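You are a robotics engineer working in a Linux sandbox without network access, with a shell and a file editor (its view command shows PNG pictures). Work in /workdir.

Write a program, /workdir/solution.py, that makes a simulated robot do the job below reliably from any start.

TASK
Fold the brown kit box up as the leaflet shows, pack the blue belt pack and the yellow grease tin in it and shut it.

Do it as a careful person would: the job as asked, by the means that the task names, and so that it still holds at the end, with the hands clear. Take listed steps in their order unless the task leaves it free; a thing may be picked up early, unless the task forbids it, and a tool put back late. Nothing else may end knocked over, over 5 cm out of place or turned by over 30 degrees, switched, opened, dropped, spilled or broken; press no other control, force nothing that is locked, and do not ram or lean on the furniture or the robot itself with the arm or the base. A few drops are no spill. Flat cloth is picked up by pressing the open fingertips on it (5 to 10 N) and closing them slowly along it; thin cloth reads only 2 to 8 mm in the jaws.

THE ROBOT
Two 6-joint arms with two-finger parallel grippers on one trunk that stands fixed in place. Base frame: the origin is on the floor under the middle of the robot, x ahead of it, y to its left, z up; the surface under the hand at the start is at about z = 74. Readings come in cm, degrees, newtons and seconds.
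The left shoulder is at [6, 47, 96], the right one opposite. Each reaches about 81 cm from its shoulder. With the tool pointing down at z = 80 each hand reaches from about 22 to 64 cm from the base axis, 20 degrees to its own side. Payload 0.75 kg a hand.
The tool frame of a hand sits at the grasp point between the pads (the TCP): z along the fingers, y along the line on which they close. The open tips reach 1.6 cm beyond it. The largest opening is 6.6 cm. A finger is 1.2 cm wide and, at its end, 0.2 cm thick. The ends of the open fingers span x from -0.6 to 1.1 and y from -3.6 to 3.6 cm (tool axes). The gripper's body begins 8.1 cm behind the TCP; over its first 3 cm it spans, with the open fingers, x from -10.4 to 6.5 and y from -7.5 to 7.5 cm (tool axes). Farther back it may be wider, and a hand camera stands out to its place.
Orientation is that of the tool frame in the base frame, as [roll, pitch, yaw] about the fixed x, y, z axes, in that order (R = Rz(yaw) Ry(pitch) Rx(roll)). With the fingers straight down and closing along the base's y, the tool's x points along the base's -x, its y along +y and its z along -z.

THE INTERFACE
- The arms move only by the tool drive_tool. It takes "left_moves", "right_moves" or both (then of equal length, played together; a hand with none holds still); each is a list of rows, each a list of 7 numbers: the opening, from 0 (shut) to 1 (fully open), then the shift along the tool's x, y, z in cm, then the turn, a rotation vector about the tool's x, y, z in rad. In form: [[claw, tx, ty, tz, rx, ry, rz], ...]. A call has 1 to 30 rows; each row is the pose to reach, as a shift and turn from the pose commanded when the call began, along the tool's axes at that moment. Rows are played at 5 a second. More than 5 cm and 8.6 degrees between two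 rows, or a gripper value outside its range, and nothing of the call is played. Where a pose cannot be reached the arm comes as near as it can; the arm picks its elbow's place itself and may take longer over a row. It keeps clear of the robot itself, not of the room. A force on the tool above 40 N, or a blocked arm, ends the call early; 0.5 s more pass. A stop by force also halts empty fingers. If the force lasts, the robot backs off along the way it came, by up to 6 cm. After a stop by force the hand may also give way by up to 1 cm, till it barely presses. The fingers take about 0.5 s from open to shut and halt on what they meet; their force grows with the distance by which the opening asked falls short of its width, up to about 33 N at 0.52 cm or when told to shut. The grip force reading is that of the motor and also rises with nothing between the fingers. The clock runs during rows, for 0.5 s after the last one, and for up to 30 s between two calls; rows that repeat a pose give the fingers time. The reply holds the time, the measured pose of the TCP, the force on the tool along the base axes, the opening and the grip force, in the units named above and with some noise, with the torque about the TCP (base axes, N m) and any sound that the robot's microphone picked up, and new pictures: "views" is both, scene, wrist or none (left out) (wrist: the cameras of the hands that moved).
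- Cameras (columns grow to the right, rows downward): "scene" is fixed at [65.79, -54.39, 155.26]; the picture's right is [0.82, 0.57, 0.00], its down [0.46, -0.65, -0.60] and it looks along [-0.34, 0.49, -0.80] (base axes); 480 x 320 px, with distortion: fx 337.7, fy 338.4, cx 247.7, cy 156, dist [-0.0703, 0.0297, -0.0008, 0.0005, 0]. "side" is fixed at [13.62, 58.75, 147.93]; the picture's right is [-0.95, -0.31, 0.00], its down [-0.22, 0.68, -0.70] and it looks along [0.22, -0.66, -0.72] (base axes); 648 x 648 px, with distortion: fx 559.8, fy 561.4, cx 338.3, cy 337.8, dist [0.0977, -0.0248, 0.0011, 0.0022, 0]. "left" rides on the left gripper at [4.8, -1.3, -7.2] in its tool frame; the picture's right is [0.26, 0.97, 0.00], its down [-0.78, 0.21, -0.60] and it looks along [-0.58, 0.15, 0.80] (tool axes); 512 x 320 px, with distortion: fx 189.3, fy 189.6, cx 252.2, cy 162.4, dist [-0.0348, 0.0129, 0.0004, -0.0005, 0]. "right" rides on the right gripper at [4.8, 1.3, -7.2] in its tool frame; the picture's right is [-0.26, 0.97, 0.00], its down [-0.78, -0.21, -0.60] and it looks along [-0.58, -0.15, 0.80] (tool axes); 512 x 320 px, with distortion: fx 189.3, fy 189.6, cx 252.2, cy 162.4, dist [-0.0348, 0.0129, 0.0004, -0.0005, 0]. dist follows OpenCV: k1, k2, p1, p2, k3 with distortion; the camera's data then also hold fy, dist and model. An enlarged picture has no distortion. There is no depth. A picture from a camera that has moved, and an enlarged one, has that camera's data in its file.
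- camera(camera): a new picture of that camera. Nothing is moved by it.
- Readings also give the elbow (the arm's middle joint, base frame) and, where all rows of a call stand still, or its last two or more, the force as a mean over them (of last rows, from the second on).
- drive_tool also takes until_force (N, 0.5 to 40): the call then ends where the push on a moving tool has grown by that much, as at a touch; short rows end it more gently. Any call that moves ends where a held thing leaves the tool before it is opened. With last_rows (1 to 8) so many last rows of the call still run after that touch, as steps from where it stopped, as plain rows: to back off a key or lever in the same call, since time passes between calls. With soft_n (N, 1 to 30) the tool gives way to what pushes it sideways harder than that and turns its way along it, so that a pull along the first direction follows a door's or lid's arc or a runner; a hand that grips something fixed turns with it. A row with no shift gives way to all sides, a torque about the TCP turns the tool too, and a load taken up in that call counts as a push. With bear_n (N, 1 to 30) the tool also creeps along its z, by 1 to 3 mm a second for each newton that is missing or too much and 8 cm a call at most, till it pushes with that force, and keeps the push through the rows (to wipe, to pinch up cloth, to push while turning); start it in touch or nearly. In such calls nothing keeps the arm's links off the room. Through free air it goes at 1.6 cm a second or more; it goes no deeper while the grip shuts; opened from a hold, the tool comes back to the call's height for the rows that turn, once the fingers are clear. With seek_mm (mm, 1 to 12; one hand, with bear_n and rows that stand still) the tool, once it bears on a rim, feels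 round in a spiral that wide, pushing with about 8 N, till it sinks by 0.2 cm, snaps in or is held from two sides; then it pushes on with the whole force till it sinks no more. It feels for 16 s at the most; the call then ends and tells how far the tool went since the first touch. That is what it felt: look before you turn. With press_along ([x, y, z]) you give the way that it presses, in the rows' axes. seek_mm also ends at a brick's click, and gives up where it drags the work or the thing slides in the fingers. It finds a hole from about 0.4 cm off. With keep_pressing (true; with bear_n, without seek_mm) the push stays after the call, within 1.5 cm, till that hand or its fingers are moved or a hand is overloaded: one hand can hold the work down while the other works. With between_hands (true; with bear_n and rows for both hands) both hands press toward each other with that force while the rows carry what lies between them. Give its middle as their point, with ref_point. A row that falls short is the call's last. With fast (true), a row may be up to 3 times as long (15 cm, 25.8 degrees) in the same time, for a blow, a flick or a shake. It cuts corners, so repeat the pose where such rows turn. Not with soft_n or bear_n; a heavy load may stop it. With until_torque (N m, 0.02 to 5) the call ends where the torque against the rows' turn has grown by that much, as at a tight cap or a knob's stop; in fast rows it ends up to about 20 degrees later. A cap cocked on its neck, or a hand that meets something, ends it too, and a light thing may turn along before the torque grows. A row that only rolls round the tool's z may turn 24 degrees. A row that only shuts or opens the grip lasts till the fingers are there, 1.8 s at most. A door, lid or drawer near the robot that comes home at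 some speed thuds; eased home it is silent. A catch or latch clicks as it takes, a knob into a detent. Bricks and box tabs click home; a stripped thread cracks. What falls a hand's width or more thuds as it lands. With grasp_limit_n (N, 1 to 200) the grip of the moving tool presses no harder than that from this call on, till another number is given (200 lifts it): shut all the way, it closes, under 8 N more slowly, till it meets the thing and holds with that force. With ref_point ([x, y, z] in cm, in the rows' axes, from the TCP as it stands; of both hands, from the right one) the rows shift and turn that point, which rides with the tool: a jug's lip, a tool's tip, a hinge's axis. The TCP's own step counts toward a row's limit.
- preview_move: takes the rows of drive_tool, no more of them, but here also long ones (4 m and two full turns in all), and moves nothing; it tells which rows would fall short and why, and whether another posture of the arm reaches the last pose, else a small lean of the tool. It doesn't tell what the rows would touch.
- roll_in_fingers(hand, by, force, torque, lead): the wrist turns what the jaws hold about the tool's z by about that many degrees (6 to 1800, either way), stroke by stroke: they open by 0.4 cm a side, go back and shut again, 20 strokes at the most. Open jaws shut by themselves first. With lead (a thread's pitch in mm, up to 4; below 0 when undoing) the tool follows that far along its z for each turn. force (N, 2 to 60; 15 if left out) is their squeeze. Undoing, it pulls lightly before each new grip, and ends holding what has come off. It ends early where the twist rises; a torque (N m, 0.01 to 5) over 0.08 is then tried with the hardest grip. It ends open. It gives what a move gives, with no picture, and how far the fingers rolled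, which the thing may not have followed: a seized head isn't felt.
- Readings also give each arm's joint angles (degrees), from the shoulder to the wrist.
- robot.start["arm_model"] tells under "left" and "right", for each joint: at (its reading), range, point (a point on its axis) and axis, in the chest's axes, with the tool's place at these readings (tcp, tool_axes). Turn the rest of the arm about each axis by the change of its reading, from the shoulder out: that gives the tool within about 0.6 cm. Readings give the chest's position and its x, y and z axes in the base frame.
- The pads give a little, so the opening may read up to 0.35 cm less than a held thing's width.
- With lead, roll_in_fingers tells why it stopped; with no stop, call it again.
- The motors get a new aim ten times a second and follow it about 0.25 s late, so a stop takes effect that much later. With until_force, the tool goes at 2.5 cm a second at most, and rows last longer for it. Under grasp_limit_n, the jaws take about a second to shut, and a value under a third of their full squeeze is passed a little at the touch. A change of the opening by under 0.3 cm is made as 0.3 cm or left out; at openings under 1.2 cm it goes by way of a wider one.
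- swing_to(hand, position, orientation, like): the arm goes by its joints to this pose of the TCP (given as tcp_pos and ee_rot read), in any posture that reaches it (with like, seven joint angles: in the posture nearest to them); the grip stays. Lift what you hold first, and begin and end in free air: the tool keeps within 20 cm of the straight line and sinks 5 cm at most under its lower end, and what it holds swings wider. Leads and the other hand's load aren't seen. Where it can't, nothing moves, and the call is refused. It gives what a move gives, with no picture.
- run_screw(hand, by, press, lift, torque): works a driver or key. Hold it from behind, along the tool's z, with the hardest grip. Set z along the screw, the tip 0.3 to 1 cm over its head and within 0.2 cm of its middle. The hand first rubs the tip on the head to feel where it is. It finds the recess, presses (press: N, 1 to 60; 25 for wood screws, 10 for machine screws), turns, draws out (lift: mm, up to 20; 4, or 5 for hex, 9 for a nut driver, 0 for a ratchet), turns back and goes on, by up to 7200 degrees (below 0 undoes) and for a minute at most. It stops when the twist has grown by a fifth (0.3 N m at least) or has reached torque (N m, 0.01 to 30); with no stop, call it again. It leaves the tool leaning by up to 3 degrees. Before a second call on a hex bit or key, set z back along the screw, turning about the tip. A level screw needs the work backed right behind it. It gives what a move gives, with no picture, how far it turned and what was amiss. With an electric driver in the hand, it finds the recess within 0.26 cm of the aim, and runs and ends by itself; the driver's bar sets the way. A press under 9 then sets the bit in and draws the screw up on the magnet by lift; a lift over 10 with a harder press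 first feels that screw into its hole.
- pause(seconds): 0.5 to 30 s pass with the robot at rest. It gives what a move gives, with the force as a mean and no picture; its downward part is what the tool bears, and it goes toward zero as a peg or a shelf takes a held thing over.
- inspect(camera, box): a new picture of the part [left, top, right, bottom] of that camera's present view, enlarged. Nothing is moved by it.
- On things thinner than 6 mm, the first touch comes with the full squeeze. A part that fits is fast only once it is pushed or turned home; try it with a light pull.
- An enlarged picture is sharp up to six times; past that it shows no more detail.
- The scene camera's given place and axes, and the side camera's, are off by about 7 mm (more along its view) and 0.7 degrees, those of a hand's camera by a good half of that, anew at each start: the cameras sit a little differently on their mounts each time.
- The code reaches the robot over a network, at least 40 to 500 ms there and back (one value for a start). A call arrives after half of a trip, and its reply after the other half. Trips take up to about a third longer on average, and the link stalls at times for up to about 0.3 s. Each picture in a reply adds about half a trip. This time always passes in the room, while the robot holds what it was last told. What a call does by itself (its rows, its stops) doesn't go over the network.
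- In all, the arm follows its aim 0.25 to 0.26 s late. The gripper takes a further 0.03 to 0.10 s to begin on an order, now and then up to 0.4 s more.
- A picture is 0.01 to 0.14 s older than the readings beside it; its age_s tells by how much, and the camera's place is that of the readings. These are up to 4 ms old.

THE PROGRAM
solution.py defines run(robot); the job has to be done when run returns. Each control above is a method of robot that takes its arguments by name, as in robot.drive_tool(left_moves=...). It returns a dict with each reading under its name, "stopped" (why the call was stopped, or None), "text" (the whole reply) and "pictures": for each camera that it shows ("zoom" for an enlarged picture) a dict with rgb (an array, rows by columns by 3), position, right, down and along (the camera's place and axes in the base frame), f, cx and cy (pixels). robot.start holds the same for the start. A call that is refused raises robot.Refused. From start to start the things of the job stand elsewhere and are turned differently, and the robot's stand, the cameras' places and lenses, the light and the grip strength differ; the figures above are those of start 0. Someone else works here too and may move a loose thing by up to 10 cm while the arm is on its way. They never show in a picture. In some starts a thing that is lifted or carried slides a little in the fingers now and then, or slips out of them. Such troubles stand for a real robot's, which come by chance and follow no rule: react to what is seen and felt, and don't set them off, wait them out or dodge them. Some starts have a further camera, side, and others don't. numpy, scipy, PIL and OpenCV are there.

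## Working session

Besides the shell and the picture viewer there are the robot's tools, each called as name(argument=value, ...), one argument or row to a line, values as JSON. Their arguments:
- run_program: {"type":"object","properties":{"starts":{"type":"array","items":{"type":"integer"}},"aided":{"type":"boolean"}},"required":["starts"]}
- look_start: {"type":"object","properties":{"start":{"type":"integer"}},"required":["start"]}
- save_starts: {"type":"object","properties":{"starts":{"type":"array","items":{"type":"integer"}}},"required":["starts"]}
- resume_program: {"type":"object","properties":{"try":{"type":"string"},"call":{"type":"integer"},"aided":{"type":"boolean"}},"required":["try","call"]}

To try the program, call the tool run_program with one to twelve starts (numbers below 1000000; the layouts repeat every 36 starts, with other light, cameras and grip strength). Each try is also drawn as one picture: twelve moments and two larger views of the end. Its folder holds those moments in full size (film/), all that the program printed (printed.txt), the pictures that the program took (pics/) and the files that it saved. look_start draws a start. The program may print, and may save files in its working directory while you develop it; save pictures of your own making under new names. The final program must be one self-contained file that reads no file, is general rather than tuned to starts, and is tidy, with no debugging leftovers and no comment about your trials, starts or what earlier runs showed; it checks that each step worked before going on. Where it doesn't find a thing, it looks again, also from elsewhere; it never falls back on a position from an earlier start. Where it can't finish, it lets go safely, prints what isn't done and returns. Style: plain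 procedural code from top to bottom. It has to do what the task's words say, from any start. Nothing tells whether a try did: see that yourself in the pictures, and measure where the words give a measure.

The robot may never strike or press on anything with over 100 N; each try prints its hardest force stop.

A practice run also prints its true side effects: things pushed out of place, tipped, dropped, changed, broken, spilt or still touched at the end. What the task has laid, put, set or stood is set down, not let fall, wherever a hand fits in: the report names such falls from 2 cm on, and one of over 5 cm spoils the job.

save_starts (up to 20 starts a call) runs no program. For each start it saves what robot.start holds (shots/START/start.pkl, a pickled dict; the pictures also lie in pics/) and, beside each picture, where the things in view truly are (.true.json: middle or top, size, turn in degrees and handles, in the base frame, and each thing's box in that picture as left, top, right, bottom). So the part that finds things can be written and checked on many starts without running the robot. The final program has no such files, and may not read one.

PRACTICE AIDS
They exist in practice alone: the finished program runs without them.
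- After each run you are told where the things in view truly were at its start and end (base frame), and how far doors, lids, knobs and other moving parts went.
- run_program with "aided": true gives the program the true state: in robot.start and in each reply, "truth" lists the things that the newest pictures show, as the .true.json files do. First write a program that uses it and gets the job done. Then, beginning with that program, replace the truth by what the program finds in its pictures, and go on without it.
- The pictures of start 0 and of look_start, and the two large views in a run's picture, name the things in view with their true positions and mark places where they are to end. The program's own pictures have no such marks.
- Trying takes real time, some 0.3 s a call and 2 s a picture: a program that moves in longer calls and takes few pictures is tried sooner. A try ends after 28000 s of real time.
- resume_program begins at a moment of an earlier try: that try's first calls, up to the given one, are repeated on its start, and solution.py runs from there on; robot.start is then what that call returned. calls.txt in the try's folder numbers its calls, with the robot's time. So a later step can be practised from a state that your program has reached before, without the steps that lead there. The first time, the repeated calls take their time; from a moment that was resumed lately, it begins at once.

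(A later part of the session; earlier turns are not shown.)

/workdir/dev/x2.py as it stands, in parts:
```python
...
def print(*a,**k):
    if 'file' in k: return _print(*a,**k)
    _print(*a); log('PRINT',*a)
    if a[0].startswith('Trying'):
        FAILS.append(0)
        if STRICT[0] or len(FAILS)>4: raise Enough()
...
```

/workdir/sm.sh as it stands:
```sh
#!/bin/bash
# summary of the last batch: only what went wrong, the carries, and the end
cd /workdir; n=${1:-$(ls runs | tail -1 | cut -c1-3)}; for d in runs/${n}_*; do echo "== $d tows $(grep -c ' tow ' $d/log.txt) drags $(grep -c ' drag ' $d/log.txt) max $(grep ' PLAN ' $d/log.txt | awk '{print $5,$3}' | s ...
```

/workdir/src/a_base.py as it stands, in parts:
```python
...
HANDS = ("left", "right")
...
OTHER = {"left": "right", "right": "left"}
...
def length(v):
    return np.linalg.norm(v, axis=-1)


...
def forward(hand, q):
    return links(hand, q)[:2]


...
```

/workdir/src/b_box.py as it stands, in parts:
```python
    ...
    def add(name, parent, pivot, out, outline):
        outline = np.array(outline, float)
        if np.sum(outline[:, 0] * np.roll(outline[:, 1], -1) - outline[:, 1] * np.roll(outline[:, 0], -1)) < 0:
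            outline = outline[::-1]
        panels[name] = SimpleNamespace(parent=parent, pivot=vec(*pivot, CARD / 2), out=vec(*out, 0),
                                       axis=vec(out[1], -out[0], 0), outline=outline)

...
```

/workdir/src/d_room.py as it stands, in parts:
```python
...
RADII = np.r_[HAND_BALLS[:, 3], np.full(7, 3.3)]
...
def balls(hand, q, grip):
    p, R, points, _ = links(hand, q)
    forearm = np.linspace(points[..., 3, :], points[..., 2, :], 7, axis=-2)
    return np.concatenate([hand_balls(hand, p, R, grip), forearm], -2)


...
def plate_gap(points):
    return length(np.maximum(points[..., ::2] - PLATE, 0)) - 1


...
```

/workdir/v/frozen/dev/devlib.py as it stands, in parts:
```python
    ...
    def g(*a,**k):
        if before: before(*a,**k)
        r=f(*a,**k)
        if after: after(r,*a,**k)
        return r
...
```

run_program(
  starts=[150,163,172,176],
  aided=true,
)

```text
start 150: the program ran to its end; ended at 62 s after 35 calls; force stops 0; side effects: none; picture: runs/116_start150/film.png
truly, at the start (base frame, cm): brown kit box middle [39.1, 18.6, 74.1], turned 6.0 degrees; blue belt pack middle [31.9, -28.1, 75.0], turned 122.0 degrees; brown kit box inside top [39.1, 18.8, 74.3], turned 6.0 degrees; yellow grease tin middle [45.1, -15.0, 75.0], turned 48.0 degrees; brown kit box back wall middle [38.0, 28.9, 74.1], turned to -0.0 degrees (shut 90.0, open 0.0); brown kit box right side middle [50.9, 19.8, 74.1], turned to -0.0 degrees (shut 90.0, open 0.0); brown kit box right back ear middle [49.8, 30.0, 74.1], turned to 0.0 degrees (shut 90.0, open 0.0); brown kit box inner wall middle [40.8, 2.4, 74.1], turned to -0.0 degrees (shut 90.0, open 0.0); brown kit box front wall middle [40.2,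 8.3, 74.1], turned to -0.0 degrees (shut 90.0, open 0.0); brown kit box left side middle [27.4, 17.3, 74.1], turned to -0.0 degrees (shut 90.0, open 0.0); brown kit box left back ear middle [26.3, 27.5, 74.1], turned to 0.0 degrees (shut 90.0, open 0.0); brown kit box lid middle [37.0, 38.6, 74.1], turned to 0.0 degrees (shut 90.0, open 0.0); brown kit box right front ear middle [51.9, 9.6, 74.1], turned to -0.0 degrees (shut 90.0, open 0.0); brown kit box right lid wing middle [47.6, 40.1, 74.1], turned to 0.0 degrees (shut 90.0, open 0.0); brown kit box wall top middle [40.5, 5.3, 74.1], turned to -0.0 degrees (shut 90.0, open 0.0); brown kit box left front ear middle [28.5, 7.1, 74.1], turned to -0.0 degrees (shut 90.0, open 0.0)
truly, at the end (base frame, cm): brown kit box middle [39.1, 18.6, 74.1], turned 6.0 degrees; blue belt pack middle [31.9, -28.1, 75.0], turned 122.0 degrees; brown kit box inside top [39.1, 18.8, 74.3], turned 6.0 degrees; yellow grease tin middle [45.1, -15.0, 75.0], turned 48.0 degrees; brown kit box left lid wing middle [26.3, 37.8, 74.1], turned to 0.0 degrees (shut 90.0, open 0.0); brown kit box lid middle [37.0, 38.6, 74.1], turned to 0.0 degrees (shut 90.0, open 0.0); brown kit box left back ear middle [26.3, 27.5, 74.1], turned to 0.0 degrees (shut 90.0, open 0.0); brown kit box back wall middle [38.0, 28.9, 74.1], turned to -0.0 degrees (shut 90.0, open 0.0); brown kit box lid flap middle [36.0, 47.9, 74.1], turned to 0.0 degrees (shut 90.0, open 0.0); brown kit box right lid wing middle [47.6, 40.1, 74.1], turned to 0.0 degrees (shut 90.0, open 0.0); brown kit box left side middle [27.4, 17.3, 74.1], turned to -0.0 degrees (shut 90.0, open 0.0); brown kit box right back ear middle [49.8, 30.0, 74.1], turned to 0.0 degrees (shut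 90.0, open 0.0); brown kit box right side middle [50.9, 19.8, 74.1], turned to -0.0 degrees (shut 90.0, open 0.0); brown kit box left front ear middle [28.5, 7.1, 74.1], turned to -0.0 degrees (shut 90.0, open 0.0); brown kit box front wall middle [40.2, 8.3, 74.1], turned to -0.0 degrees (shut 90.0, open 0.0); brown kit box wall top middle [40.5, 5.3, 74.1], turned to -0.0 degrees (shut 90.0, open 0.0)
truly, parts that move: brown kit box back wall turns from 90 (shut) to 0 (open) degrees: -0 at the start, -0 to -0 on the way, -0 at the end; brown kit box right side turns from 90 (shut) to 0 (open) degrees: -0 at the start, -0 to -0 on the way, -0 at the end; brown kit box right back ear turns from 90 (shut) to 0 (open) degrees: 0 at the start, 0 to 0 on the way, 0 at the end; brown kit box inner wall turns from 90 (shut) to 0 (open) degrees: -0 at the start, -0 to -0 on the way, -0 at the end; brown kit box front wall turns from 90 (shut) to 0 (open) degrees: -0 at the start, -0 to -0 on the way, -0 at the end; brown kit box left side turns from 90 (shut) to 0 (open) degrees: -0 at the start, -0 to -0 on the way, -0 at the end; brown kit box left back ear turns from 90 (shut) to 0 (open) degrees: 0 at the start, 0 to 0 on the way, 0 at the end; brown kit box lid turns from 90 (shut) to 0 (open) degrees: 0 at the start, 0 to 0 on the way, 0 at the end
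Stopped, since a hand was out of reach, approached as far as the arm can: row 10 (row 10: the arm would meet the robot's body; short by 1.3 cm and 2.0 degrees). Not done: finding the blank and the things, raising the sides, turning the ears in, raising and locking the front wall, raising the lid's wings and flap, packing the belt pack, packing the grease tin, shutting the lid.

start 163: the program ran to its end; ended at 1045 s after 412 calls; force stops 0; side effects: none; picture: runs/116_start163/film.png
truly, at the start (base frame, cm): brown kit box middle [37.8, 4.9, 74.1], turned -9.0 degrees; blue belt pack middle [33.6, -28.1, 75.0], turned 93.0 degrees; brown kit box inside top [37.9, 5.1, 74.3], turned -9.0 degrees; yellow grease tin middle [45.0, -22.9, 75.0], turned -48.0 degrees; brown kit box left side middle [26.2, 6.6, 74.1], turned to -0.0 degrees (shut 90.0, open 0.0); brown kit box back wall middle [39.4, 15.1, 74.1], turned to -0.0 degrees (shut 90.0, open 0.0); brown kit box front wall middle [36.3, -5.3, 74.1], turned to -0.0 degrees (shut 90.0, open 0.0); brown kit box left back ear middle [27.7, 16.8, 74.1], turned to 0.0 degrees (shut 90.0, open 0.0); brown kit box left front ear middle [24.6, -3.5, 74.1], turned to -0.0 degrees (shut 90.0, open 0.0); brown kit box wall top middle [35.9, -8.3, 74.1], turned to -0.0 degrees (shut 90.0, open 0.0); brown kit box right side middle [49.5, 3.1, 74.1], turned to -0.0 degrees (shut 90.0, open 0.0); brown kit box inner wall middle [35.4, -11.2, 74.1], turned to -0.0 degrees (shut 90.0, open 0.0); brown kit box right back ear middle [51.0, 13.3, 74.1], turned to 0.0 degrees (shut 90.0, open 0.0); brown kit box right front ear middle [48.0, -7.0, 74.1], turned to -0.0 degrees (shut 90.0, open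 0.0); brown kit box lid middle [40.8, 24.8, 74.1], turned to 0.0 degrees (shut 90.0, open 0.0); brown kit box left lid wing middle [30.3, 26.7, 74.1], turned to 0.0 degrees (shut 90.0, open 0.0)
truly, at the end (base frame, cm): brown kit box middle [33.0, -0.5, 74.1], turned -25.0 degrees; blue belt pack middle [35.9, -2.1, 75.3], turned 66.0 degrees; brown kit box inside top [33.0, -0.4, 74.3], turned -25.0 degrees; yellow grease tin middle [29.9, 1.0, 75.3], turned 47.0 degrees; brown kit box wall top middle [29.8, -7.2, 79.5], turned to 79.3 degrees (shut 90.0, open 0.0); brown kit box right front ear middle [35.5, -9.8, 76.8], turned to 89.6 degrees (shut 90.0, open 0.0); brown kit box left back ear middle [30.5, 8.8, 76.8], turned to 89.5 degrees (shut 90.0, open 0.0); brown kit box front wall middle [29.7, -7.5, 76.8], turned to 89.6 degrees (shut 90.0, open 0.0); brown kit box inner wall middle [30.0, -6.8, 77.0], turned to 99.7 degrees (shut 90.0, open 0.0); brown kit box lid flap middle [30.2, -6.4, 76.9], turned to 86.3 degrees (shut 90.0, open 0.0); brown kit box back wall middle [36.3, 6.5, 76.8], turned to 87.7 degrees (shut 90.0, open 0.0); brown kit box left front ear middle [24.2, -4.5, 76.8], turned to 89.6 degrees (shut 90.0, open 0.0); brown kit box left lid wing middle [25.4, 3.5, 77.3], turned to 94.0 degrees (shut 90.0, open 0.0); brown kit box right side middle [41.3, -4.5, 76.8], turned to 89.5 degrees (shut 90.0, open 0.0); brown kit box left side middle [24.7, 3.4, 76.8], turned to 89.8 degrees (shut 90.0, open 0.0); brown kit box right lid wing middle [41.0, -3.9, 77.3], turned to 89.4 degrees (shut 90.0, open 0.0)
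truly, parts that move: brown kit box left side turns from 90 (shut) to 0 (open) degrees: -0 at the start, -0 to 161.5 on the way, 89.8 at the end; brown kit box back wall turns from 90 (shut) to 0 (open) degrees: -0 at the start, -0.8 to 90.5 on the way, 87.7 at the end; brown kit box front wall turns from 90 (shut) to 0 (open) degrees: -0 at the start, -0.1 to 90.5 on the way, 89.6 at the end; brown kit box left back ear turns from 90 (shut) to 0 (open) degrees: 0 at the start, -78.9 to 172 on the way, 89.5 at the end; brown kit box left front ear turns from 90 (shut) to 0 (open) degrees: -0 at the start, -78.9 to 172 on the way, 89.6 at the end; brown kit box wall top turns from 90 (shut) to 0 (open) degrees: -0 at the start, -0.2 to 80.2 on the way, 79.3 at the end; brown kit box right side turns from 90 (shut) to 0 (open) degrees: -0 at the start, -0 to 151.4 on the way, 89.5 at the end; brown kit box inner wall turns from 90 (shut) to 0 (open) degrees: -0 at the start, -0 to 125.7 on the way, 99.7 at the end
The box is folded, packed and shut.

start 172: the program ran to its end; ended at 1293 s after 453 calls; force stops 0; side effects: none; picture: runs/116_start172/film.png
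truly, at the start (base frame, cm): brown kit box middle [39.4, 16.9, 74.1], turned -175.0 degrees; blue belt pack middle [39.7, -25.0, 75.0], turned 94.0 degrees; brown kit box inside top [39.4, 16.7, 74.3], turned -175.0 degrees; yellow grease tin middle [47.9, -22.4, 75.0], turned -57.0 degrees; brown kit box right lid wing middle [30.4, -4.4, 74.1], turned to 0.0 degrees (shut 90.0, open 0.0); brown kit box lid flap middle [41.8, -12.5, 74.1], turned to 0.0 degrees (shut 90.0, open 0.0); brown kit box lid middle [41.0, -3.1, 74.1], turned to 0.0 degrees (shut 90.0, open 0.0); brown kit box right back ear middle [28.5, 5.7, 74.1], turned to 0.0 degrees (shut 90.0, open 0.0); brown kit box right side middle [27.6, 15.9, 74.1], turned to -0.0 degrees (shut 90.0, open 0.0); brown kit box back wall middle [40.2, 6.6, 74.1], turned to -0.0 degrees (shut 90.0, open 0.0); brown kit box left lid wing middle [51.7, -2.6, 74.1], turned to 0.0 degrees (shut 90.0, open 0.0); brown kit box right front ear middle [26.8, 26.2, 74.1], turned to -0.0 degrees (shut 90.0, open 0.0); brown kit box front wall middle [38.5, 27.2, 74.1], turned to -0.0 degrees (shut 90.0, open 0.0); brown kit box left back ear middle [52.0, 7.7, 74.1], turned to 0.0 degrees (shut 90.0, open 0.0); brown kit box wall top middle [38.3, 30.2, 74.1], turned to -0.0 degrees (shut 90.0, open 0.0); brown kit box left side middle [51.1, 17.9, 74.1], turned to -0.0 degrees (shut 90.0, open 0.0)
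truly, at the end (base frame, cm): brown kit box middle [32.5, -1.8, 74.1], turned -27.0 degrees; blue belt pack middle [35.5, -3.7, 75.3], turned 64.0 degrees; brown kit box inside top [32.6, -1.6, 74.3], turned -27.0 degrees; yellow grease tin middle [29.3, 0.5, 75.3], turned 35.0 degrees; brown kit box right front ear middle [34.8, -11.1, 76.8], turned to 89.6 degrees (shut 90.0, open 0.0); brown kit box wall top middle [29.2, -8.3, 79.4], turned to 94.2 degrees (shut 90.0, open 0.0); brown kit box front wall middle [29.1, -8.6, 76.8], turned to 89.5 degrees (shut 90.0, open 0.0); brown kit box inner wall middle [29.4, -8.0, 76.8], turned to 85.0 degrees (shut 90.0, open 0.0); brown kit box lid flap middle [29.6, -7.6, 76.8], turned to 85.8 degrees (shut 90.0, open 0.0); brown kit box left back ear middle [30.3, 7.6, 76.8], turned to 89.5 degrees (shut 90.0, open 0.0); brown kit box left front ear middle [23.7, -5.5, 76.8], turned to 89.6 degrees (shut 90.0, open 0.0); brown kit box right side middle [40.7, -5.9, 76.8], turned to 89.8 degrees (shut 90.0, open 0.0); brown kit box right lid wing middle [40.6, -5.3, 77.2], turned to 88.4 degrees (shut 90.0, open 0.0); brown kit box back wall middle [36.1, 5.2, 76.8], turned to 87.7 degrees (shut 90.0, open 0.0); brown kit box lid middle [32.9, -1.1, 79.2], turned to 94.0 degrees (shut 90.0, open 0.0); brown kit box left lid wing middle [25.1, 2.5, 77.2], turned to 93.1 degrees (shut 90.0, open 0.0)
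truly, parts that move: brown kit box right lid wing turns from 90 (shut) to 0 (open) degrees: 0 at the start, 0 to 170.4 on the way, 88.4 at the end; brown kit box lid flap turns from 90 (shut) to 0 (open) degrees: 0 at the start, 0 to 132.4 on the way, 85.8 at the end; brown kit box lid turns from 90 (shut) to 0 (open) degrees: 0 at the start, -0.4 to 94 on the way, 94 at the end; brown kit box right back ear turns from 90 (shut) to 0 (open) degrees: 0 at the start, -76.6 to 172 on the way, 89.5 at the end; brown kit box right side turns from 90 (shut) to 0 (open) degrees: -0 at the start, -0 to 160.7 on the way, 89.8 at the end; brown kit box back wall turns from 90 (shut) to 0 (open) degrees: -0 at the start, -1 to 90.5 on the way, 87.7 at the end; brown kit box left lid wing turns from 90 (shut) to 0 (open) degrees: 0 at the start, 0 to 172 on the way, 93.1 at the end; brown kit box right front ear turns from 90 (shut) to 0 (open) degrees: -0 at the start, -76.7 to 172 on the way, 89.6 at the end
The box is folded, packed and shut.

start 176: the program ran to its end; ended at 686 s after 279 calls; force stops 0; side effects: none; picture: runs/116_start176/film.png
truly, at the start (base frame, cm): brown kit box middle [34.8, 1.3, 74.1], turned 15.0 degrees; blue belt pack middle [35.4, -36.8, 75.0], turned 112.0 degrees; brown kit box inside top [34.8, 1.4, 74.3], turned 15.0 degrees; yellow grease tin middle [40.2, -22.2, 75.0], turned 121.0 degrees; brown kit box back wall middle [32.2, 11.3, 74.1], turned to -0.0 degrees (shut 90.0, open 0.0); brown kit box right side middle [46.3, 4.3, 74.1], turned to 0.0 degrees (shut 90.0, open 0.0); brown kit box left side middle [23.4, -1.7, 74.1], turned to 0.0 degrees (shut 90.0, open 0.0); brown kit box front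 wall middle [37.5, -8.7, 74.1], turned to -0.0 degrees (shut 90.0, open 0.0); brown kit box right back ear middle [43.6, 14.2, 74.1], turned to 0.0 degrees (shut 90.0, open 0.0); brown kit box left back ear middle [20.8, 8.2, 74.1], turned to 0.0 degrees (shut 90.0, open 0.0); brown kit box wall top middle [38.3, -11.6, 74.1], turned to -0.0 degrees (shut 90.0, open 0.0); brown kit box right front ear middle [48.9, -5.6, 74.1], turned to -0.0 degrees (shut 90.0, open 0.0); brown kit box lid middle [29.7, 20.7, 74.1], turned to 0.0 degrees (shut 90.0, open 0.0); brown kit box left front ear middle [26.1, -11.7, 74.1], turned to -0.0 degrees (shut 90.0, open 0.0); brown kit box inner wall middle [39.0, -14.4, 74.1], turned to -0.0 degrees (shut 90.0, open 0.0); brown kit box right lid wing middle [40.0, 23.8, 74.1], turned to 0.0 degrees (shut 90.0, open 0.0)
truly, at the end (base frame, cm): brown kit box middle [39.6, -0.9, 74.2], turned 8.0 degrees; blue belt pack middle [35.4, -36.8, 75.0], turned 112.0 degrees; brown kit box inside top [39.5, -0.7, 74.3], turned 8.0 degrees; yellow grease tin middle [40.2, -22.2, 75.0], turned 121.0 degrees; brown kit box left lid wing middle [25.9, 17.8, 74.2], turned to 0.4 degrees (shut 90.0, open 0.0); brown kit box lid middle [36.6, 19.0, 74.1], turned to 0.0 degrees (shut 90.0, open 0.0); brown kit box back wall middle [38.0, 9.3, 74.1], turned to -0.0 degrees (shut 90.0, open 0.0); brown kit box left back ear middle [32.4, 5.4, 76.8], turned to 90.9 degrees (shut 90.0, open 0.0); brown kit box lid flap middle [35.2, 28.3, 74.2], turned to 0.1 degrees (shut 90.0, open 0.0); brown kit box right lid wing middle [45.2, 20.6, 76.2], turned to 89.6 degrees (shut 90.0, open 0.0); brown kit box right back ear middle [44.6, 7.3, 76.7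], turned to 89.8 degrees (shut 90.0, open 0.0); brown kit box left side middle [30.5, -2.2, 76.8], turned to 90.7 degrees (shut 90.0, open 0.0); brown kit box right side middle [48.5, 0.5, 76.8], turned to 91.3 degrees (shut 90.0, open 0.0); brown kit box wall top middle [40.6, -8.1, 79.4], turned to 94.5 degrees (shut 90.0, open 0.0); brown kit box inner wall middle [40.6, -7.8, 76.8], turned to 84.7 degrees (shut 90.0, open 0.0); brown kit box right front ear middle [46.7, -7.2, 76.7], turned to 89.6 degrees (shut 90.0, open 0.0)
truly, parts that move: brown kit box back wall turns from 90 (shut) to 0 (open) degrees: -0 at the start, -1 to 0.4 on the way, -0 at the end; brown kit box right side turns from 90 (shut) to 0 (open) degrees: 0 at the start, 0 to 160.4 on the way, 91.3 at the end; brown kit box left side turns from 90 (shut) to 0 (open) degrees: 0 at the start, 0 to 161.1 on the way, 90.7 at the end; brown kit box front wall turns from 90 (shut) to 0 (open) degrees: -0 at the start, -0 to 90 on the way, 89.5 at the end; brown kit box right back ear turns from 90 (shut) to 0 (open) degrees: 0 at the start, -75.9 to 172 on the way, 89.8 at the end; brown kit box left back ear turns from 90 (shut) to 0 (open) degrees: 0 at the start, -78.6 to 172 on the way, 90.9 at the end; brown kit box wall top turns from 90 (shut) to 0 (open) degrees: -0 at the start, -0 to 97.4 on the way, 94.5 at the end; brown kit box right front ear turns from 90 (shut) to 0 (open) degrees: -0 at the start, -75.9 to 172 on the way, 89.6 at the end
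Trying again, since a hand was out of reach, approached as far as the arm can: row 5 (row 5: the arm would meet the robot's body; short by 0.9 cm and 1.0 degrees)
Trying again, since a hand was out of reach, approached as far as the arm can: row 1 (row 1: the arm would meet the robot's body; short by 1.8 cm and 0.0 degrees)
Trying again, since a hand was out of reach, approached as far as the arm can: row 1 (row 1: the arm would meet the robot's body; short by 1.2 cm and 0.0 degrees)
Trying again, since a hand was out of reach, approached as far as the arm can: row 1 (row 1: the arm would meet the robot's body; short by 1.8 cm and 0.0 degrees)
Trying again, since a hand was out of reach, approached as far as the arm can: row 1 (row 1: the arm would meet the robot's body; short by 2.1 cm and 1.0 degrees)
```

```bash
cd /workdir && ./sm.sh 116 170; tail -4 runs/116_start150/texts.txt | cut -c1-700; echo; tail -22 runs/116_start176/log.txt | cut -c1-200; grep -n "meet the robot" runs/116_start176/texts.txt | cut -c1-600
```

```text
== runs/116_start150 tows 0 drags 0 max 
   53 PRINT Stopped, since out of reach, approached as far as the arm can: row 10 (row 10: the arm would meet the robot's body; short by 1.3 cm and 2.0 degrees). Not done
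   61 END  [([31.9, -28.1, 75.0], 122.0, 0), ([45.1, -15.0, 75.0], 48.0, 0)]
== runs/116_start163 tows 5 drags 1 max 2.4 s-
  183   prise 36
  191   prise 0
  197   prise 0
  202 FAILED s+ RS=20/24 (36,9,366) e(0.4,-0.4,-0.4)
 1042 PRINT The box is folded, packed and shut.
 1045 END LS=90 RS=90 LF=90 RF=90 LB=90 RB=90 FW=90 WT=79 IW=100 BW=88 LID=94 LW=94 RW=89 FL=86 [([35.9, -2.1, 75.3], 66.0, 0), ([29.9, 1.0, 75.3], 47.0, 0)]
== runs/116_start172 tows 9 drags 0 max 2.6 w-
  617   prise 0
  624   prise 0
  629 FAILED top LF=72/91 WT=27/5 IW=3/25 (45,-0,63) e(0.0,-0.5,-1.1)
  996 FAILED w- LW=88/83 (33,-6,-32) e(0.1,-0.3,-1.2)
 1026   read_box failed 51 right None share 0.67 84 None
 1288 PRINT The box is folded, packed and shut.
 1293 END LS=90 RS=90 LF=90 RF=90 LB=90 RB=90 FW=90 WT=94 IW=85 BW=88 LID=94 LW=93 RW=88 FL=86 [([35.5, -3.7, 75.3], 64.0, 0), ([29.3, 0.5, 75.3], 35.0, 0)]
== runs/116_start176 tows 3 drags 0 max 2.1 s+
  668 PRINT Trying again, since out of reach, approached as far as the arm can: row 5 (row 5: the arm would meet the robot's body; short by 0.9 cm and 1.0 degrees)
  674 PRINT Trying again, since out of reach, approached as far as the arm can: row 1 (row 1: the arm would meet the robot's body; short by 1.8 cm and 0.0 degrees)
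  678 PRINT Trying again, since out of reach, approached as far as the arm can: row 1 (row 1: the arm would meet the robot's body; short by 1.2 cm and 0.0 degrees)
  682 PRINT Trying again, since out of reach, approached as far as the arm can: row 1 (row 1: the arm would meet the robot's body; short by 1.8 cm and 0.0 degrees)
  686 PRINT Trying again, since out of reach, approached as far as the arm can: row 1 (row 1: the arm would meet the robot's body; short by 2.1 cm and 1.0 degrees)
  686 END LS=91 RS=91 LF=90 RF=90 LB=91 RB=90 FW=90 WT=94 IW=85 RW=90 [([35.4, -36.8, 75.0], 112.0, 0), ([40.2, -22.2, 75.0], 121.0, 0)]
52.3 swing_to {'left': 0, 'right': 0}   W=6.6/6.6 ([-7.2, -45.6, 0.0, 157.1, 26.3, 55.7, 161.1], [-2.0, 0.0, 0.2]) ([24.7, -19.0, 0.0, 107.6, 0.0, 90.7, 24.8], [1.7, 0.4, 0.4])
53.2 swing_to {'left': 0, 'right': 0}   W=6.6/6.6 ([-7.2, -45.6, 0.0, 157.0, 26.3, 55.7, 161.1], [-2.0, 0.6, 0.4]) ([24.7, -19.0, 0.0, 107.6, 0.0, 90.7, 24.8], [-2.2, 0.9, -3.0])
60.1 drive_tool {'left': 27, 'right': 0}   W=6.6/6.6 ([25.8, -15.3, 0.0, 118.3, -1.3, 75.6, 29.0], [-4.4, 2.5, -2.7]) ([24.7, -19.0, 0.0, 107.5, 0.0, 90.8, 24.7], [-0.8, -0.3, -0.9])
61.4 drive_tool {'left': 0, 'right': 3}   W=6.6/6.6 ([25.8, -15.3, 0.0, 118.2, -1.4, 75.6, 28.9], [-3.4, 1.6, -2.4]) ([24.8, -15.6, 0.0, 118.4, -1.4, 76.8, 22.7], [1.0, -0.4, 2.1])

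  380   tow (34,1,2) e(-0.2,-0.1,-0.4)
  383 PLAN e++ l 1.1 (11.5,11) (-0,-0) 0 hold (0,-5.5) (-0.3,0.6)
  432 DONE e++ LS=89/83 RS=84/87 RF=-32/-34 RB=90/90 (35,1,1) e(0.2,-0.4,-0.9)
  432 PLAN e+- r 1.4 (11.2,-11.2) (-0,-0) 0 hold (0,5.5) (-0.1,-0.7)
  488 DONE e+- LS=89/88 RF=90/90 (35,1,1) e(0.3,-0.1,-1.1)
  488 PLAN top r -0.3 (0,-19.7) (0,0.1) -1 hold (0,5.5) (-0.1,-0.7)
  506   prise 69
  523 DONE top FW=36/37 WT=50/25 IW=0/23 (35,1,1) e(0.1,-0.1,-1.0)
  523 SLIDE to (39.2,-1.9,3.8)
  551   tow (39,-2,4) e(0.0,-0.4,-1.2)
  554 PLAN front r 1.7 (0,-14.5) (-0.2,0.5) 1 hold (0,5.5) (-0.1,-0.7)
  611 DONE front RS=91/90 FW=90/90 WT=94/90 IW=85/90 (40,-2,4) e(0.1,-0.4,-0.5)
  611 PLAN w+ l 1.8 (14.1,21) (-0.1,-0.2) 1 hold (-6,19.5) (0.5,0.5)
  646   prise 56
  660 DONE w+ RW=90/90 (40,-1,7) e(-0.0,-0.4,-1.1)
  660 SLIDE to (43.6,-10.4,-7.8)
  668 PRINT Trying again, since a hand was out of reach, approached as far as the arm can: row 5 (row 5: the arm would meet the robot's body; short by 0.9 cm and 1.0 degrees)
  674 PRINT Trying again, since a hand was out of reach, approached as far as the arm can: row 1 (row 1: the arm would meet the robot's body; short by 1.8 cm and 0.0 degrees)
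  678 PRINT Trying again, since a hand was out of reach, approached as far as the arm can: row 1 (row 1: the arm would meet the robot's body; short by 1.2 cm and 0.0 degrees)
  682 PRINT Trying again, since a hand was out of reach, approached as far as the arm can: row 1 (row 1: the arm would meet the robot's body; short by 1.8 cm and 0.0 degrees)
  686 PRINT Trying again, since a hand was out of reach, approached as far as the arm can: row 1 (row 1: the arm would meet the robot's body; short by 2.1 cm and 1.0 degrees)
  686 END LS=91 RS=91 LF=90 RF=90 LB=91 RB=90 FW=90 WT=94 IW=85 RW=90 [([35.4, -36.8, 75.0], 112.0, 0), ([40.2, -22.2, 75.0], 121.0, 0)]
213:666.5 drive_tool {'left': 0, 'right': 7} right hand out of reach, approached as far as the arm can: row 5 (row 5: the arm would meet the robot's body; short by 0.9 cm and 1.0 degrees) LS=91 RS=91 LF=90 RF=90 LB=91 RB=90 FW=90 WT=94 IW=85 RW=90 W=6.6/0.0 ([48.5, 27.2, 0.0, 80.9, -12.5, 68.8, -124.9], [1.0, -1.0, -2.1]) ([75.2, 62.8, 0.0, 56.3, -43.8, 24.8, 9.1], [0.1, 4.9, 4.9])
217:672.1 drive_tool {'left': 0, 'right': 30} right hand out of reach, approached as far as the arm can: row 1 (row 1: the arm would meet the robot's body; short by 1.8 cm and 0.0 degrees) LS=91 RS=91 LF=90 RF=90 LB=91 RB=90 FW=90 WT=94 IW=85 RW=90 W=6.6/2.2 ([48.5, 27.1, 0.0, 80.9, -12.5, 68.6, -124.9], [1.2, -0.9, 0.3]) ([74.9, 62.1, 0.0, 56.6, -44.6, 24.9, 9.9], [3.5, 10.2, -2.3])
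220:676.1 drive_tool {'left': 0, 'right': 30} right hand out of reach, approached as far as the arm can: row 1 (row 1: the arm would meet the robot's body; short by 1.2 cm and 0.0 degrees) LS=91 RS=91 LF=90 RF=90 LB=91 RB=90 FW=90 WT=94 IW=85 RW=90 W=6.6/2.3 ([48.5, 27.1, 0.0, 80.8, -12.5, 68.8, -124.9], [-1.2, 0.7, -0.9]) ([74.9, 60.3, 0.0, 60.0, -47.2, 23.5, 12.8], [3.3, 11.0, -5.4])
223:680.1 drive_tool {'left': 0, 'right': 30} right hand out of reach, approached as far as the arm can: row 1 (row 1: the arm would meet the robot's body; short by 1.8 cm and 0.0 degrees) LS=91 RS=91 LF=90 RF=90 LB=91 RB=90 FW=90 WT=94 IW=85 RW=90 W=6.6/2.3 ([48.5, 27.1, 0.0, 80.7, -12.5, 68.8, -124.9], [-1.2, 1.6, -1.2]) ([74.9, 60.1, 0.0, 60.8, -48.0, 23.4, 13.8], [3.0, 10.1, -4.7])
226:684.1 drive_tool {'left': 0, 'right': 30} right hand out of reach, approached as far as the arm can: row 1 (row 1: the arm would meet the robot's body; short by 2.1 cm and 1.0 degrees) LS=91 RS=91 LF=90 RF=90 LB=91 RB=90 FW=90 WT=94 IW=85 RW=90 W=6.6/2.3 ([48.5, 27.1, 0.0, 80.7, -12.5, 68.8, -124.9], [-0.1, 0.9, -0.1]) ([75.0, 59.8, 0.0, 61.6, -49.4, 23.0, 15.3], [3.0, 8.9, -4.3])
```

```bash
cd /workdir && cat > /tmp/q1.py <<'EOF'
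import glob,re,numpy as np
exec(''.join(open(f).read() for f in sorted(glob.glob('src/[a-y]_*.py'))))
np.set_printoptions(precision=1,suppress=True,linewidth=200)
names='f1 f2 f3 g1 g2 g3 cam b1 b2 b3 b4 b5 m1 m2 w1 w2 a0 a1 a2 a3 a4 a5 a6'.split()
seen=set()
for f in sorted(glob.glob('runs/*/texts.txt')):
    for l in open(f):
        if "meet the robot" in l:
            m=re.findall(r'\(\[([^\]]*)\], \[',l)
            if len(m)<2: continue
            q={h:np.radians(np.delete(np.array(eval(x)),2)) for h,x in zip(HANDS,m)}
            h='left' if 'left hand out' in l else 'right'
            key=(f,tuple(np.round(np.degrees(q[h])/10)))
            if key in seen: continue
            seen.add(key)
            B={k:balls(k,q[k],0.5) for k in HANDS}
            pg=plate_gap(B[h])-RADII
            G=cdist(B[h],B[OTHER[h]])-RADII[:,None]-RADII
            i,j=np.unravel_index(G.argmin(),G.shape)
            print(f[5:17],l.split()[0],h[0],np.degrees(q[h]),'tcp',forward(h,q[h])[0],'plate %.1f'%pg.min(),names[pg.argmin()],B[h][pg.argmin()],'arm %.1f'%G.min(),names[i],names[j],re.findall('short by ([0-9.]+)',l))
EOF
python3 /tmp/q1.py; grep -n "meet the robot" runs/116_start150/texts.txt | cut -c1-500; ls dev | tr '\n' ' '
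```

```text
050_start32/ 238.0 r [ 68.3  40.3  87.7  -2.9  34.8 -36.6] tcp [26.3  2.5 77.5] plate 0.3 b5 [19.8 -1.5 85.5] arm 11.1 b1 cam ['0.9']
058_start25/ 534.3 l [ 77.7  33.6  95.5 -36.7  36.8 130.5] tcp [23.9 -1.5 81.2] plate 0.6 f3 [20.6  2.  84.5] arm 4.5 g3 cam ['0.9']
058_start9/t 651.4 l [ 77.5  41.4  80.6 -39.9  47.4 143. ] tcp [27.2 -4.9 81.9] plate 1.4 b5 [19.3  0.7 87.4] arm 4.8 g2 cam ['0.7']
092_start45/ 771.4 l [ 76.3  47.3  76.7 -58.4  33.6  38.3] tcp [ 29.7 -10.5  81.1] plate -0.2 b1 [19.6 -8.1 85. ] arm 4.8 f2 cam ['1.0']
092_start45/ 1015.0 l [ 76.5  49.5  68.7 -43.   40.1  -7.7] tcp [ 29.  -11.4  81.3] plate 0.2 b1 [19.9 -6.7 85.3] arm 5.7 f2 cam ['0.8']
106_start38/ 676.7 r [ 70.4  57.1  60.4  -0.6  31.  -33.9] tcp [28.1 14.6 76.4] plate 1.0 b5 [21.2  9.  83. ] arm 7.8 g1 g1 ['0.7']
106_start94/ 888.4 r [ 74.9  50.1  76.3 -35.7  33.9 135.2] tcp [27.6  8.2 75.8] plate 1.0 b1 [21.2  1.2 81.3] arm 7.0 f1 g1 ['1.0']
115_start113 807.6 r [  73.1   53.8   74.7  -59.7   30.7 -112.4] tcp [32.3  9.2 75.5] plate 1.3 m1 [22.3 -0.7 78.6] arm 8.7 cam b1 ['0.8']
115_start113 854.8 r [  73.    53.4   75.3  -59.1   30.5 -112.5] tcp [32.2  9.  75.5] plate 1.2 m1 [22.2 -0.8 78.6] arm 8.4 cam b5 ['0.7']
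115_start125 749.8 r [ 70.4  55.7  64.3  -7.4  28.8 -23.7] tcp [28.8 13.4 76. ] plate 1.2 b5 [21.4  8.4 82.5] arm 7.3 g1 g2 ['0.5']
116_start150 51.4 l [ -7.1 -45.6 157.   26.3  55.5 161.1] tcp [22.6 41.7 92.4] plate 8.3 g1 [23.  43.4 91.5] arm 68.0 b5 b5 ['1.3']
116_start176 666.5 r [ 75.2  62.8  56.3 -43.8  24.8   9.1] tcp [29.1 17.8 75.7] plate -0.0 b5 [20.2 12.4 79.5] arm 9.6 a0 m1 ['0.9']
116_start176 672.1 r [ 74.9  62.1  56.6 -44.6  24.9   9.9] tcp [29.6 17.7 76.4] plate 0.4 b5 [20.6 12.4 80.1] arm 9.1 a0 m1 ['1.8']
116_start176 676.1 r [ 74.9  60.3  60.  -47.2  23.5  12.8] tcp [29.4 17.1 76.6] plate 0.2 b5 [20.4 11.8 80.3] arm 9.3 b1 m1 ['1.2']
116_start176 684.1 r [ 75.   59.8  61.6 -49.4  23.   15.3] tcp [29.2 16.7 76.4] plate 0.0 b5 [20.2 11.5 80.1] arm 9.6 b1 m1 ['2.1']
18:51.4 drive_tool {'left': 13, 'right': 0} left hand out of reach, approached as far as the arm can: row 10 (row 10: the arm would meet the robot's body; short by 1.3 cm and 2.0 degrees)  W=6.6/6.6 ([-7.1, -45.6, 0.0, 157.0, 26.3, 55.5, 161.1], [3.8, -1.9, 0.4]) ([24.7, -19.0, 0.0, 107.6, 0.0, 90.7, 24.8], [1.9, 1.3, 0.8])
ck.py collect1.py devlib.py e1.py e10.py e11.py e116.py e12.py e13.py e14.py e15.py e16.py e17.py e18.py e19.py e2.py e20.py e21.py e22.py e23.py e24.py e25.py e26.py e27.py e3.py e4.py e5.py e6.py e7.py e8.py e9.py ed.py geo.py kin.py lib0.py lib1.py lid1.py lidlib.py lk.py lk2.py maps.py mont.py off.py ortho.py pl.py sheet.py sim.py strict.py summ.py t1.py t10.py t11.py t12.py t13.py t14.py t15.py t16.py t17.py t18.py t19.py t2.py t20.py t21.py t22.py t23.py t24.py t25.py t26.py t3.py t4.py t5.py t6.py t7.py t8.py t9.py unused.py util.py vis.py x1.py x2.py y1.py y100.py y2.py y3.py y4.py y5.py y6.py y7.py y8.py y9.py y90.py y91.py y92.py y93.py y94.py y95.py y96.py y97.py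 y98.py y99.py 
```

View /workdir/runs/116_start176/film.png

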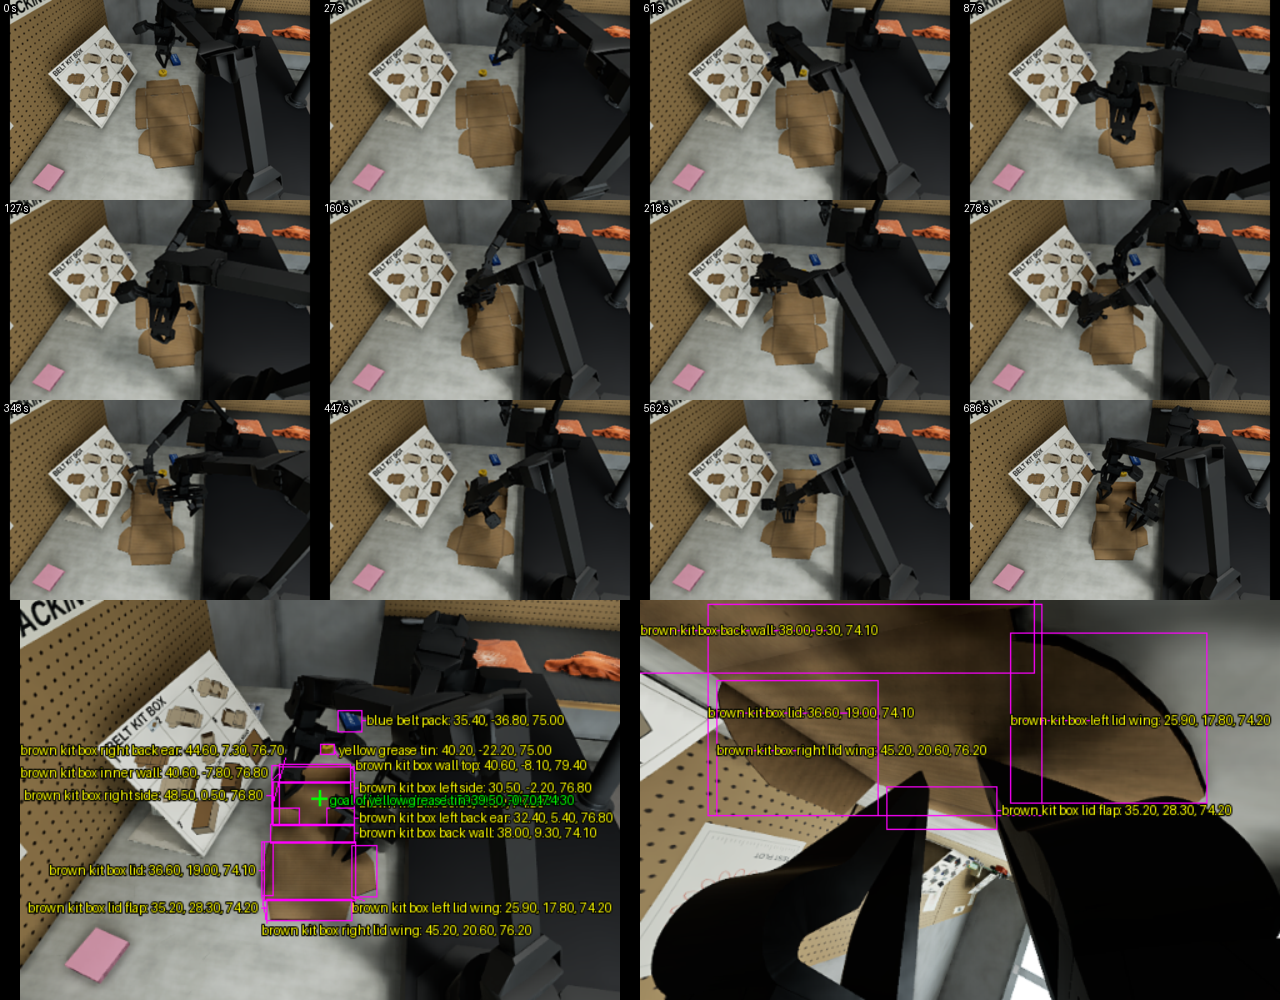

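```bash
cd /workdir && cat > /tmp/q2.py <<'EOF'
import glob,re,numpy as np
exec(''.join(open(f).read() for f in sorted(glob.glob('src/[a-y]_*.py'))))
np.set_printoptions(precision=1,suppress=True,linewidth=200)
names='f1 f2 f3 g1 g2 g3 cam b1 b2 b3 b4 b5 m1 m2 w1 w2 a0 a1 a2 a3 a4 a5 a6'.split()
def sg(c):
    d=np.stack([c[...,0]-6,np.abs(c[...,1])-47,np.maximum(c[...,2]-96,0)],-1)
    return length(d)-RADII
q=np.radians([-7.1,-45.6,157.0,26.3,55.5,161.1]); B=balls('left',q,1)
print(dict(zip(names,sg(B).round(1).tolist()))); print(B[12])
# least gaps in all postures that were reached without complaint
v=[]
for f in sorted(glob.glob('runs/1[01]*/texts.txt')+glob.glob('runs/09*/texts.txt')):
    for l in open(f):
        m=re.findall(r'\(\[([^\]]*)\], \[',l)
        if len(m)==2 and 'reach' not in l and 'drive' in l:
            for h,x in zip(HANDS,m):
                q=np.radians(np.delete(np.array(eval(x)),2)); g=sg(balls(h,q,1)); v.append((g.min().round(1),names[g.argmin()],f[5:18],l.split()[0],np.degrees(q)))
v.sort(key=lambda x:x[0])
for x in v[:12]: print(x)
print(len(v),np.percentile([x[0] for x in v],[0.1,1,5,20]))
EOF
python3 /tmp/q2.py
```

```text
{'f1': 18.2, 'f2': 16.8, 'f3': 15.0, 'g1': 16.5, 'g2': 15.0, 'g3': 13.3, 'cam': 17.6, 'b1': 12.4, 'b2': 12.2, 'b3': 12.5, 'b4': 13.3, 'b5': 14.6, 'm1': 3.8, 'm2': 8.2, 'w1': 11.5, 'w2': 13.2, 'a0': 14.5, 'a1': 13.9, 'a2': 14.7, 'a3': 16.7, 'a4': 19.7, 'a5': 23.3, 'a6': 27.3}
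[ 10.9  45.  100.2]
(np.float64(6.1), 'm1', '092_start45/t', '62.2', array([  46.5,  -47.7,  162.2,  -21.8,   37.7, -120.7]))
(np.float64(6.1), 'm1', '093_start81/t', '64.2', array([  46.1,  -47.4,  161.9,  -21.8,   37.6, -121.5]))
(np.float64(8.0), 'm1', '106_start49/t', '49.3', array([ 16.3, -31. , 154.6,  26.8,  35.1, 138.1]))
(np.float64(8.1), 'm1', '092_start45/t', '74.2', array([ 22.8, -29.9, 154.5,  23.1,  31.4, 149.6]))
(np.float64(8.2), 'cam', '115_start135/', '45.3', array([ 82.3, -46.9, 153.6, -22.1,  62.6,  22.2]))
(np.float64(8.3), 'm1', '093_start81/t', '76.4', array([ 22. , -29.6, 154.2,  23.9,  31.8, 147.7]))
(np.float64(8.4), 'cam', '093_start63/t', '47.8', array([ 80.9, -46.5, 153.4, -21.9,  61.9,  21.3]))
(np.float64(8.5), 'm1', '093_start54/t', '84.7', array([ 25.4, -30.7, 153.2,  23. ,  33.7, 147.1]))
(np.float64(10.0), 'm1', '106_start38/t', '71.8', array([ 33.5, -25.2, 150.6,  18.9,  30.4, 163.8]))
(np.float64(10.0), 'm1', '116_start176/', '56.4', array([  57.4,  -28.4,  152.7,   -2.7,   29. , -153.9]))
(np.float64(10.2), 'g2', '093_start83/t', '47.9', array([103.9, -32.9, 138.6, -23.3,  90.8, -38.1]))
(np.float64(10.6), 'm1', '116_start163/', '49.3', array([ 22.3, -22.7, 149.4,  26.8,  33.4, 144.7]))
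17344 [12.1 22.4 23.5 24.6]
```

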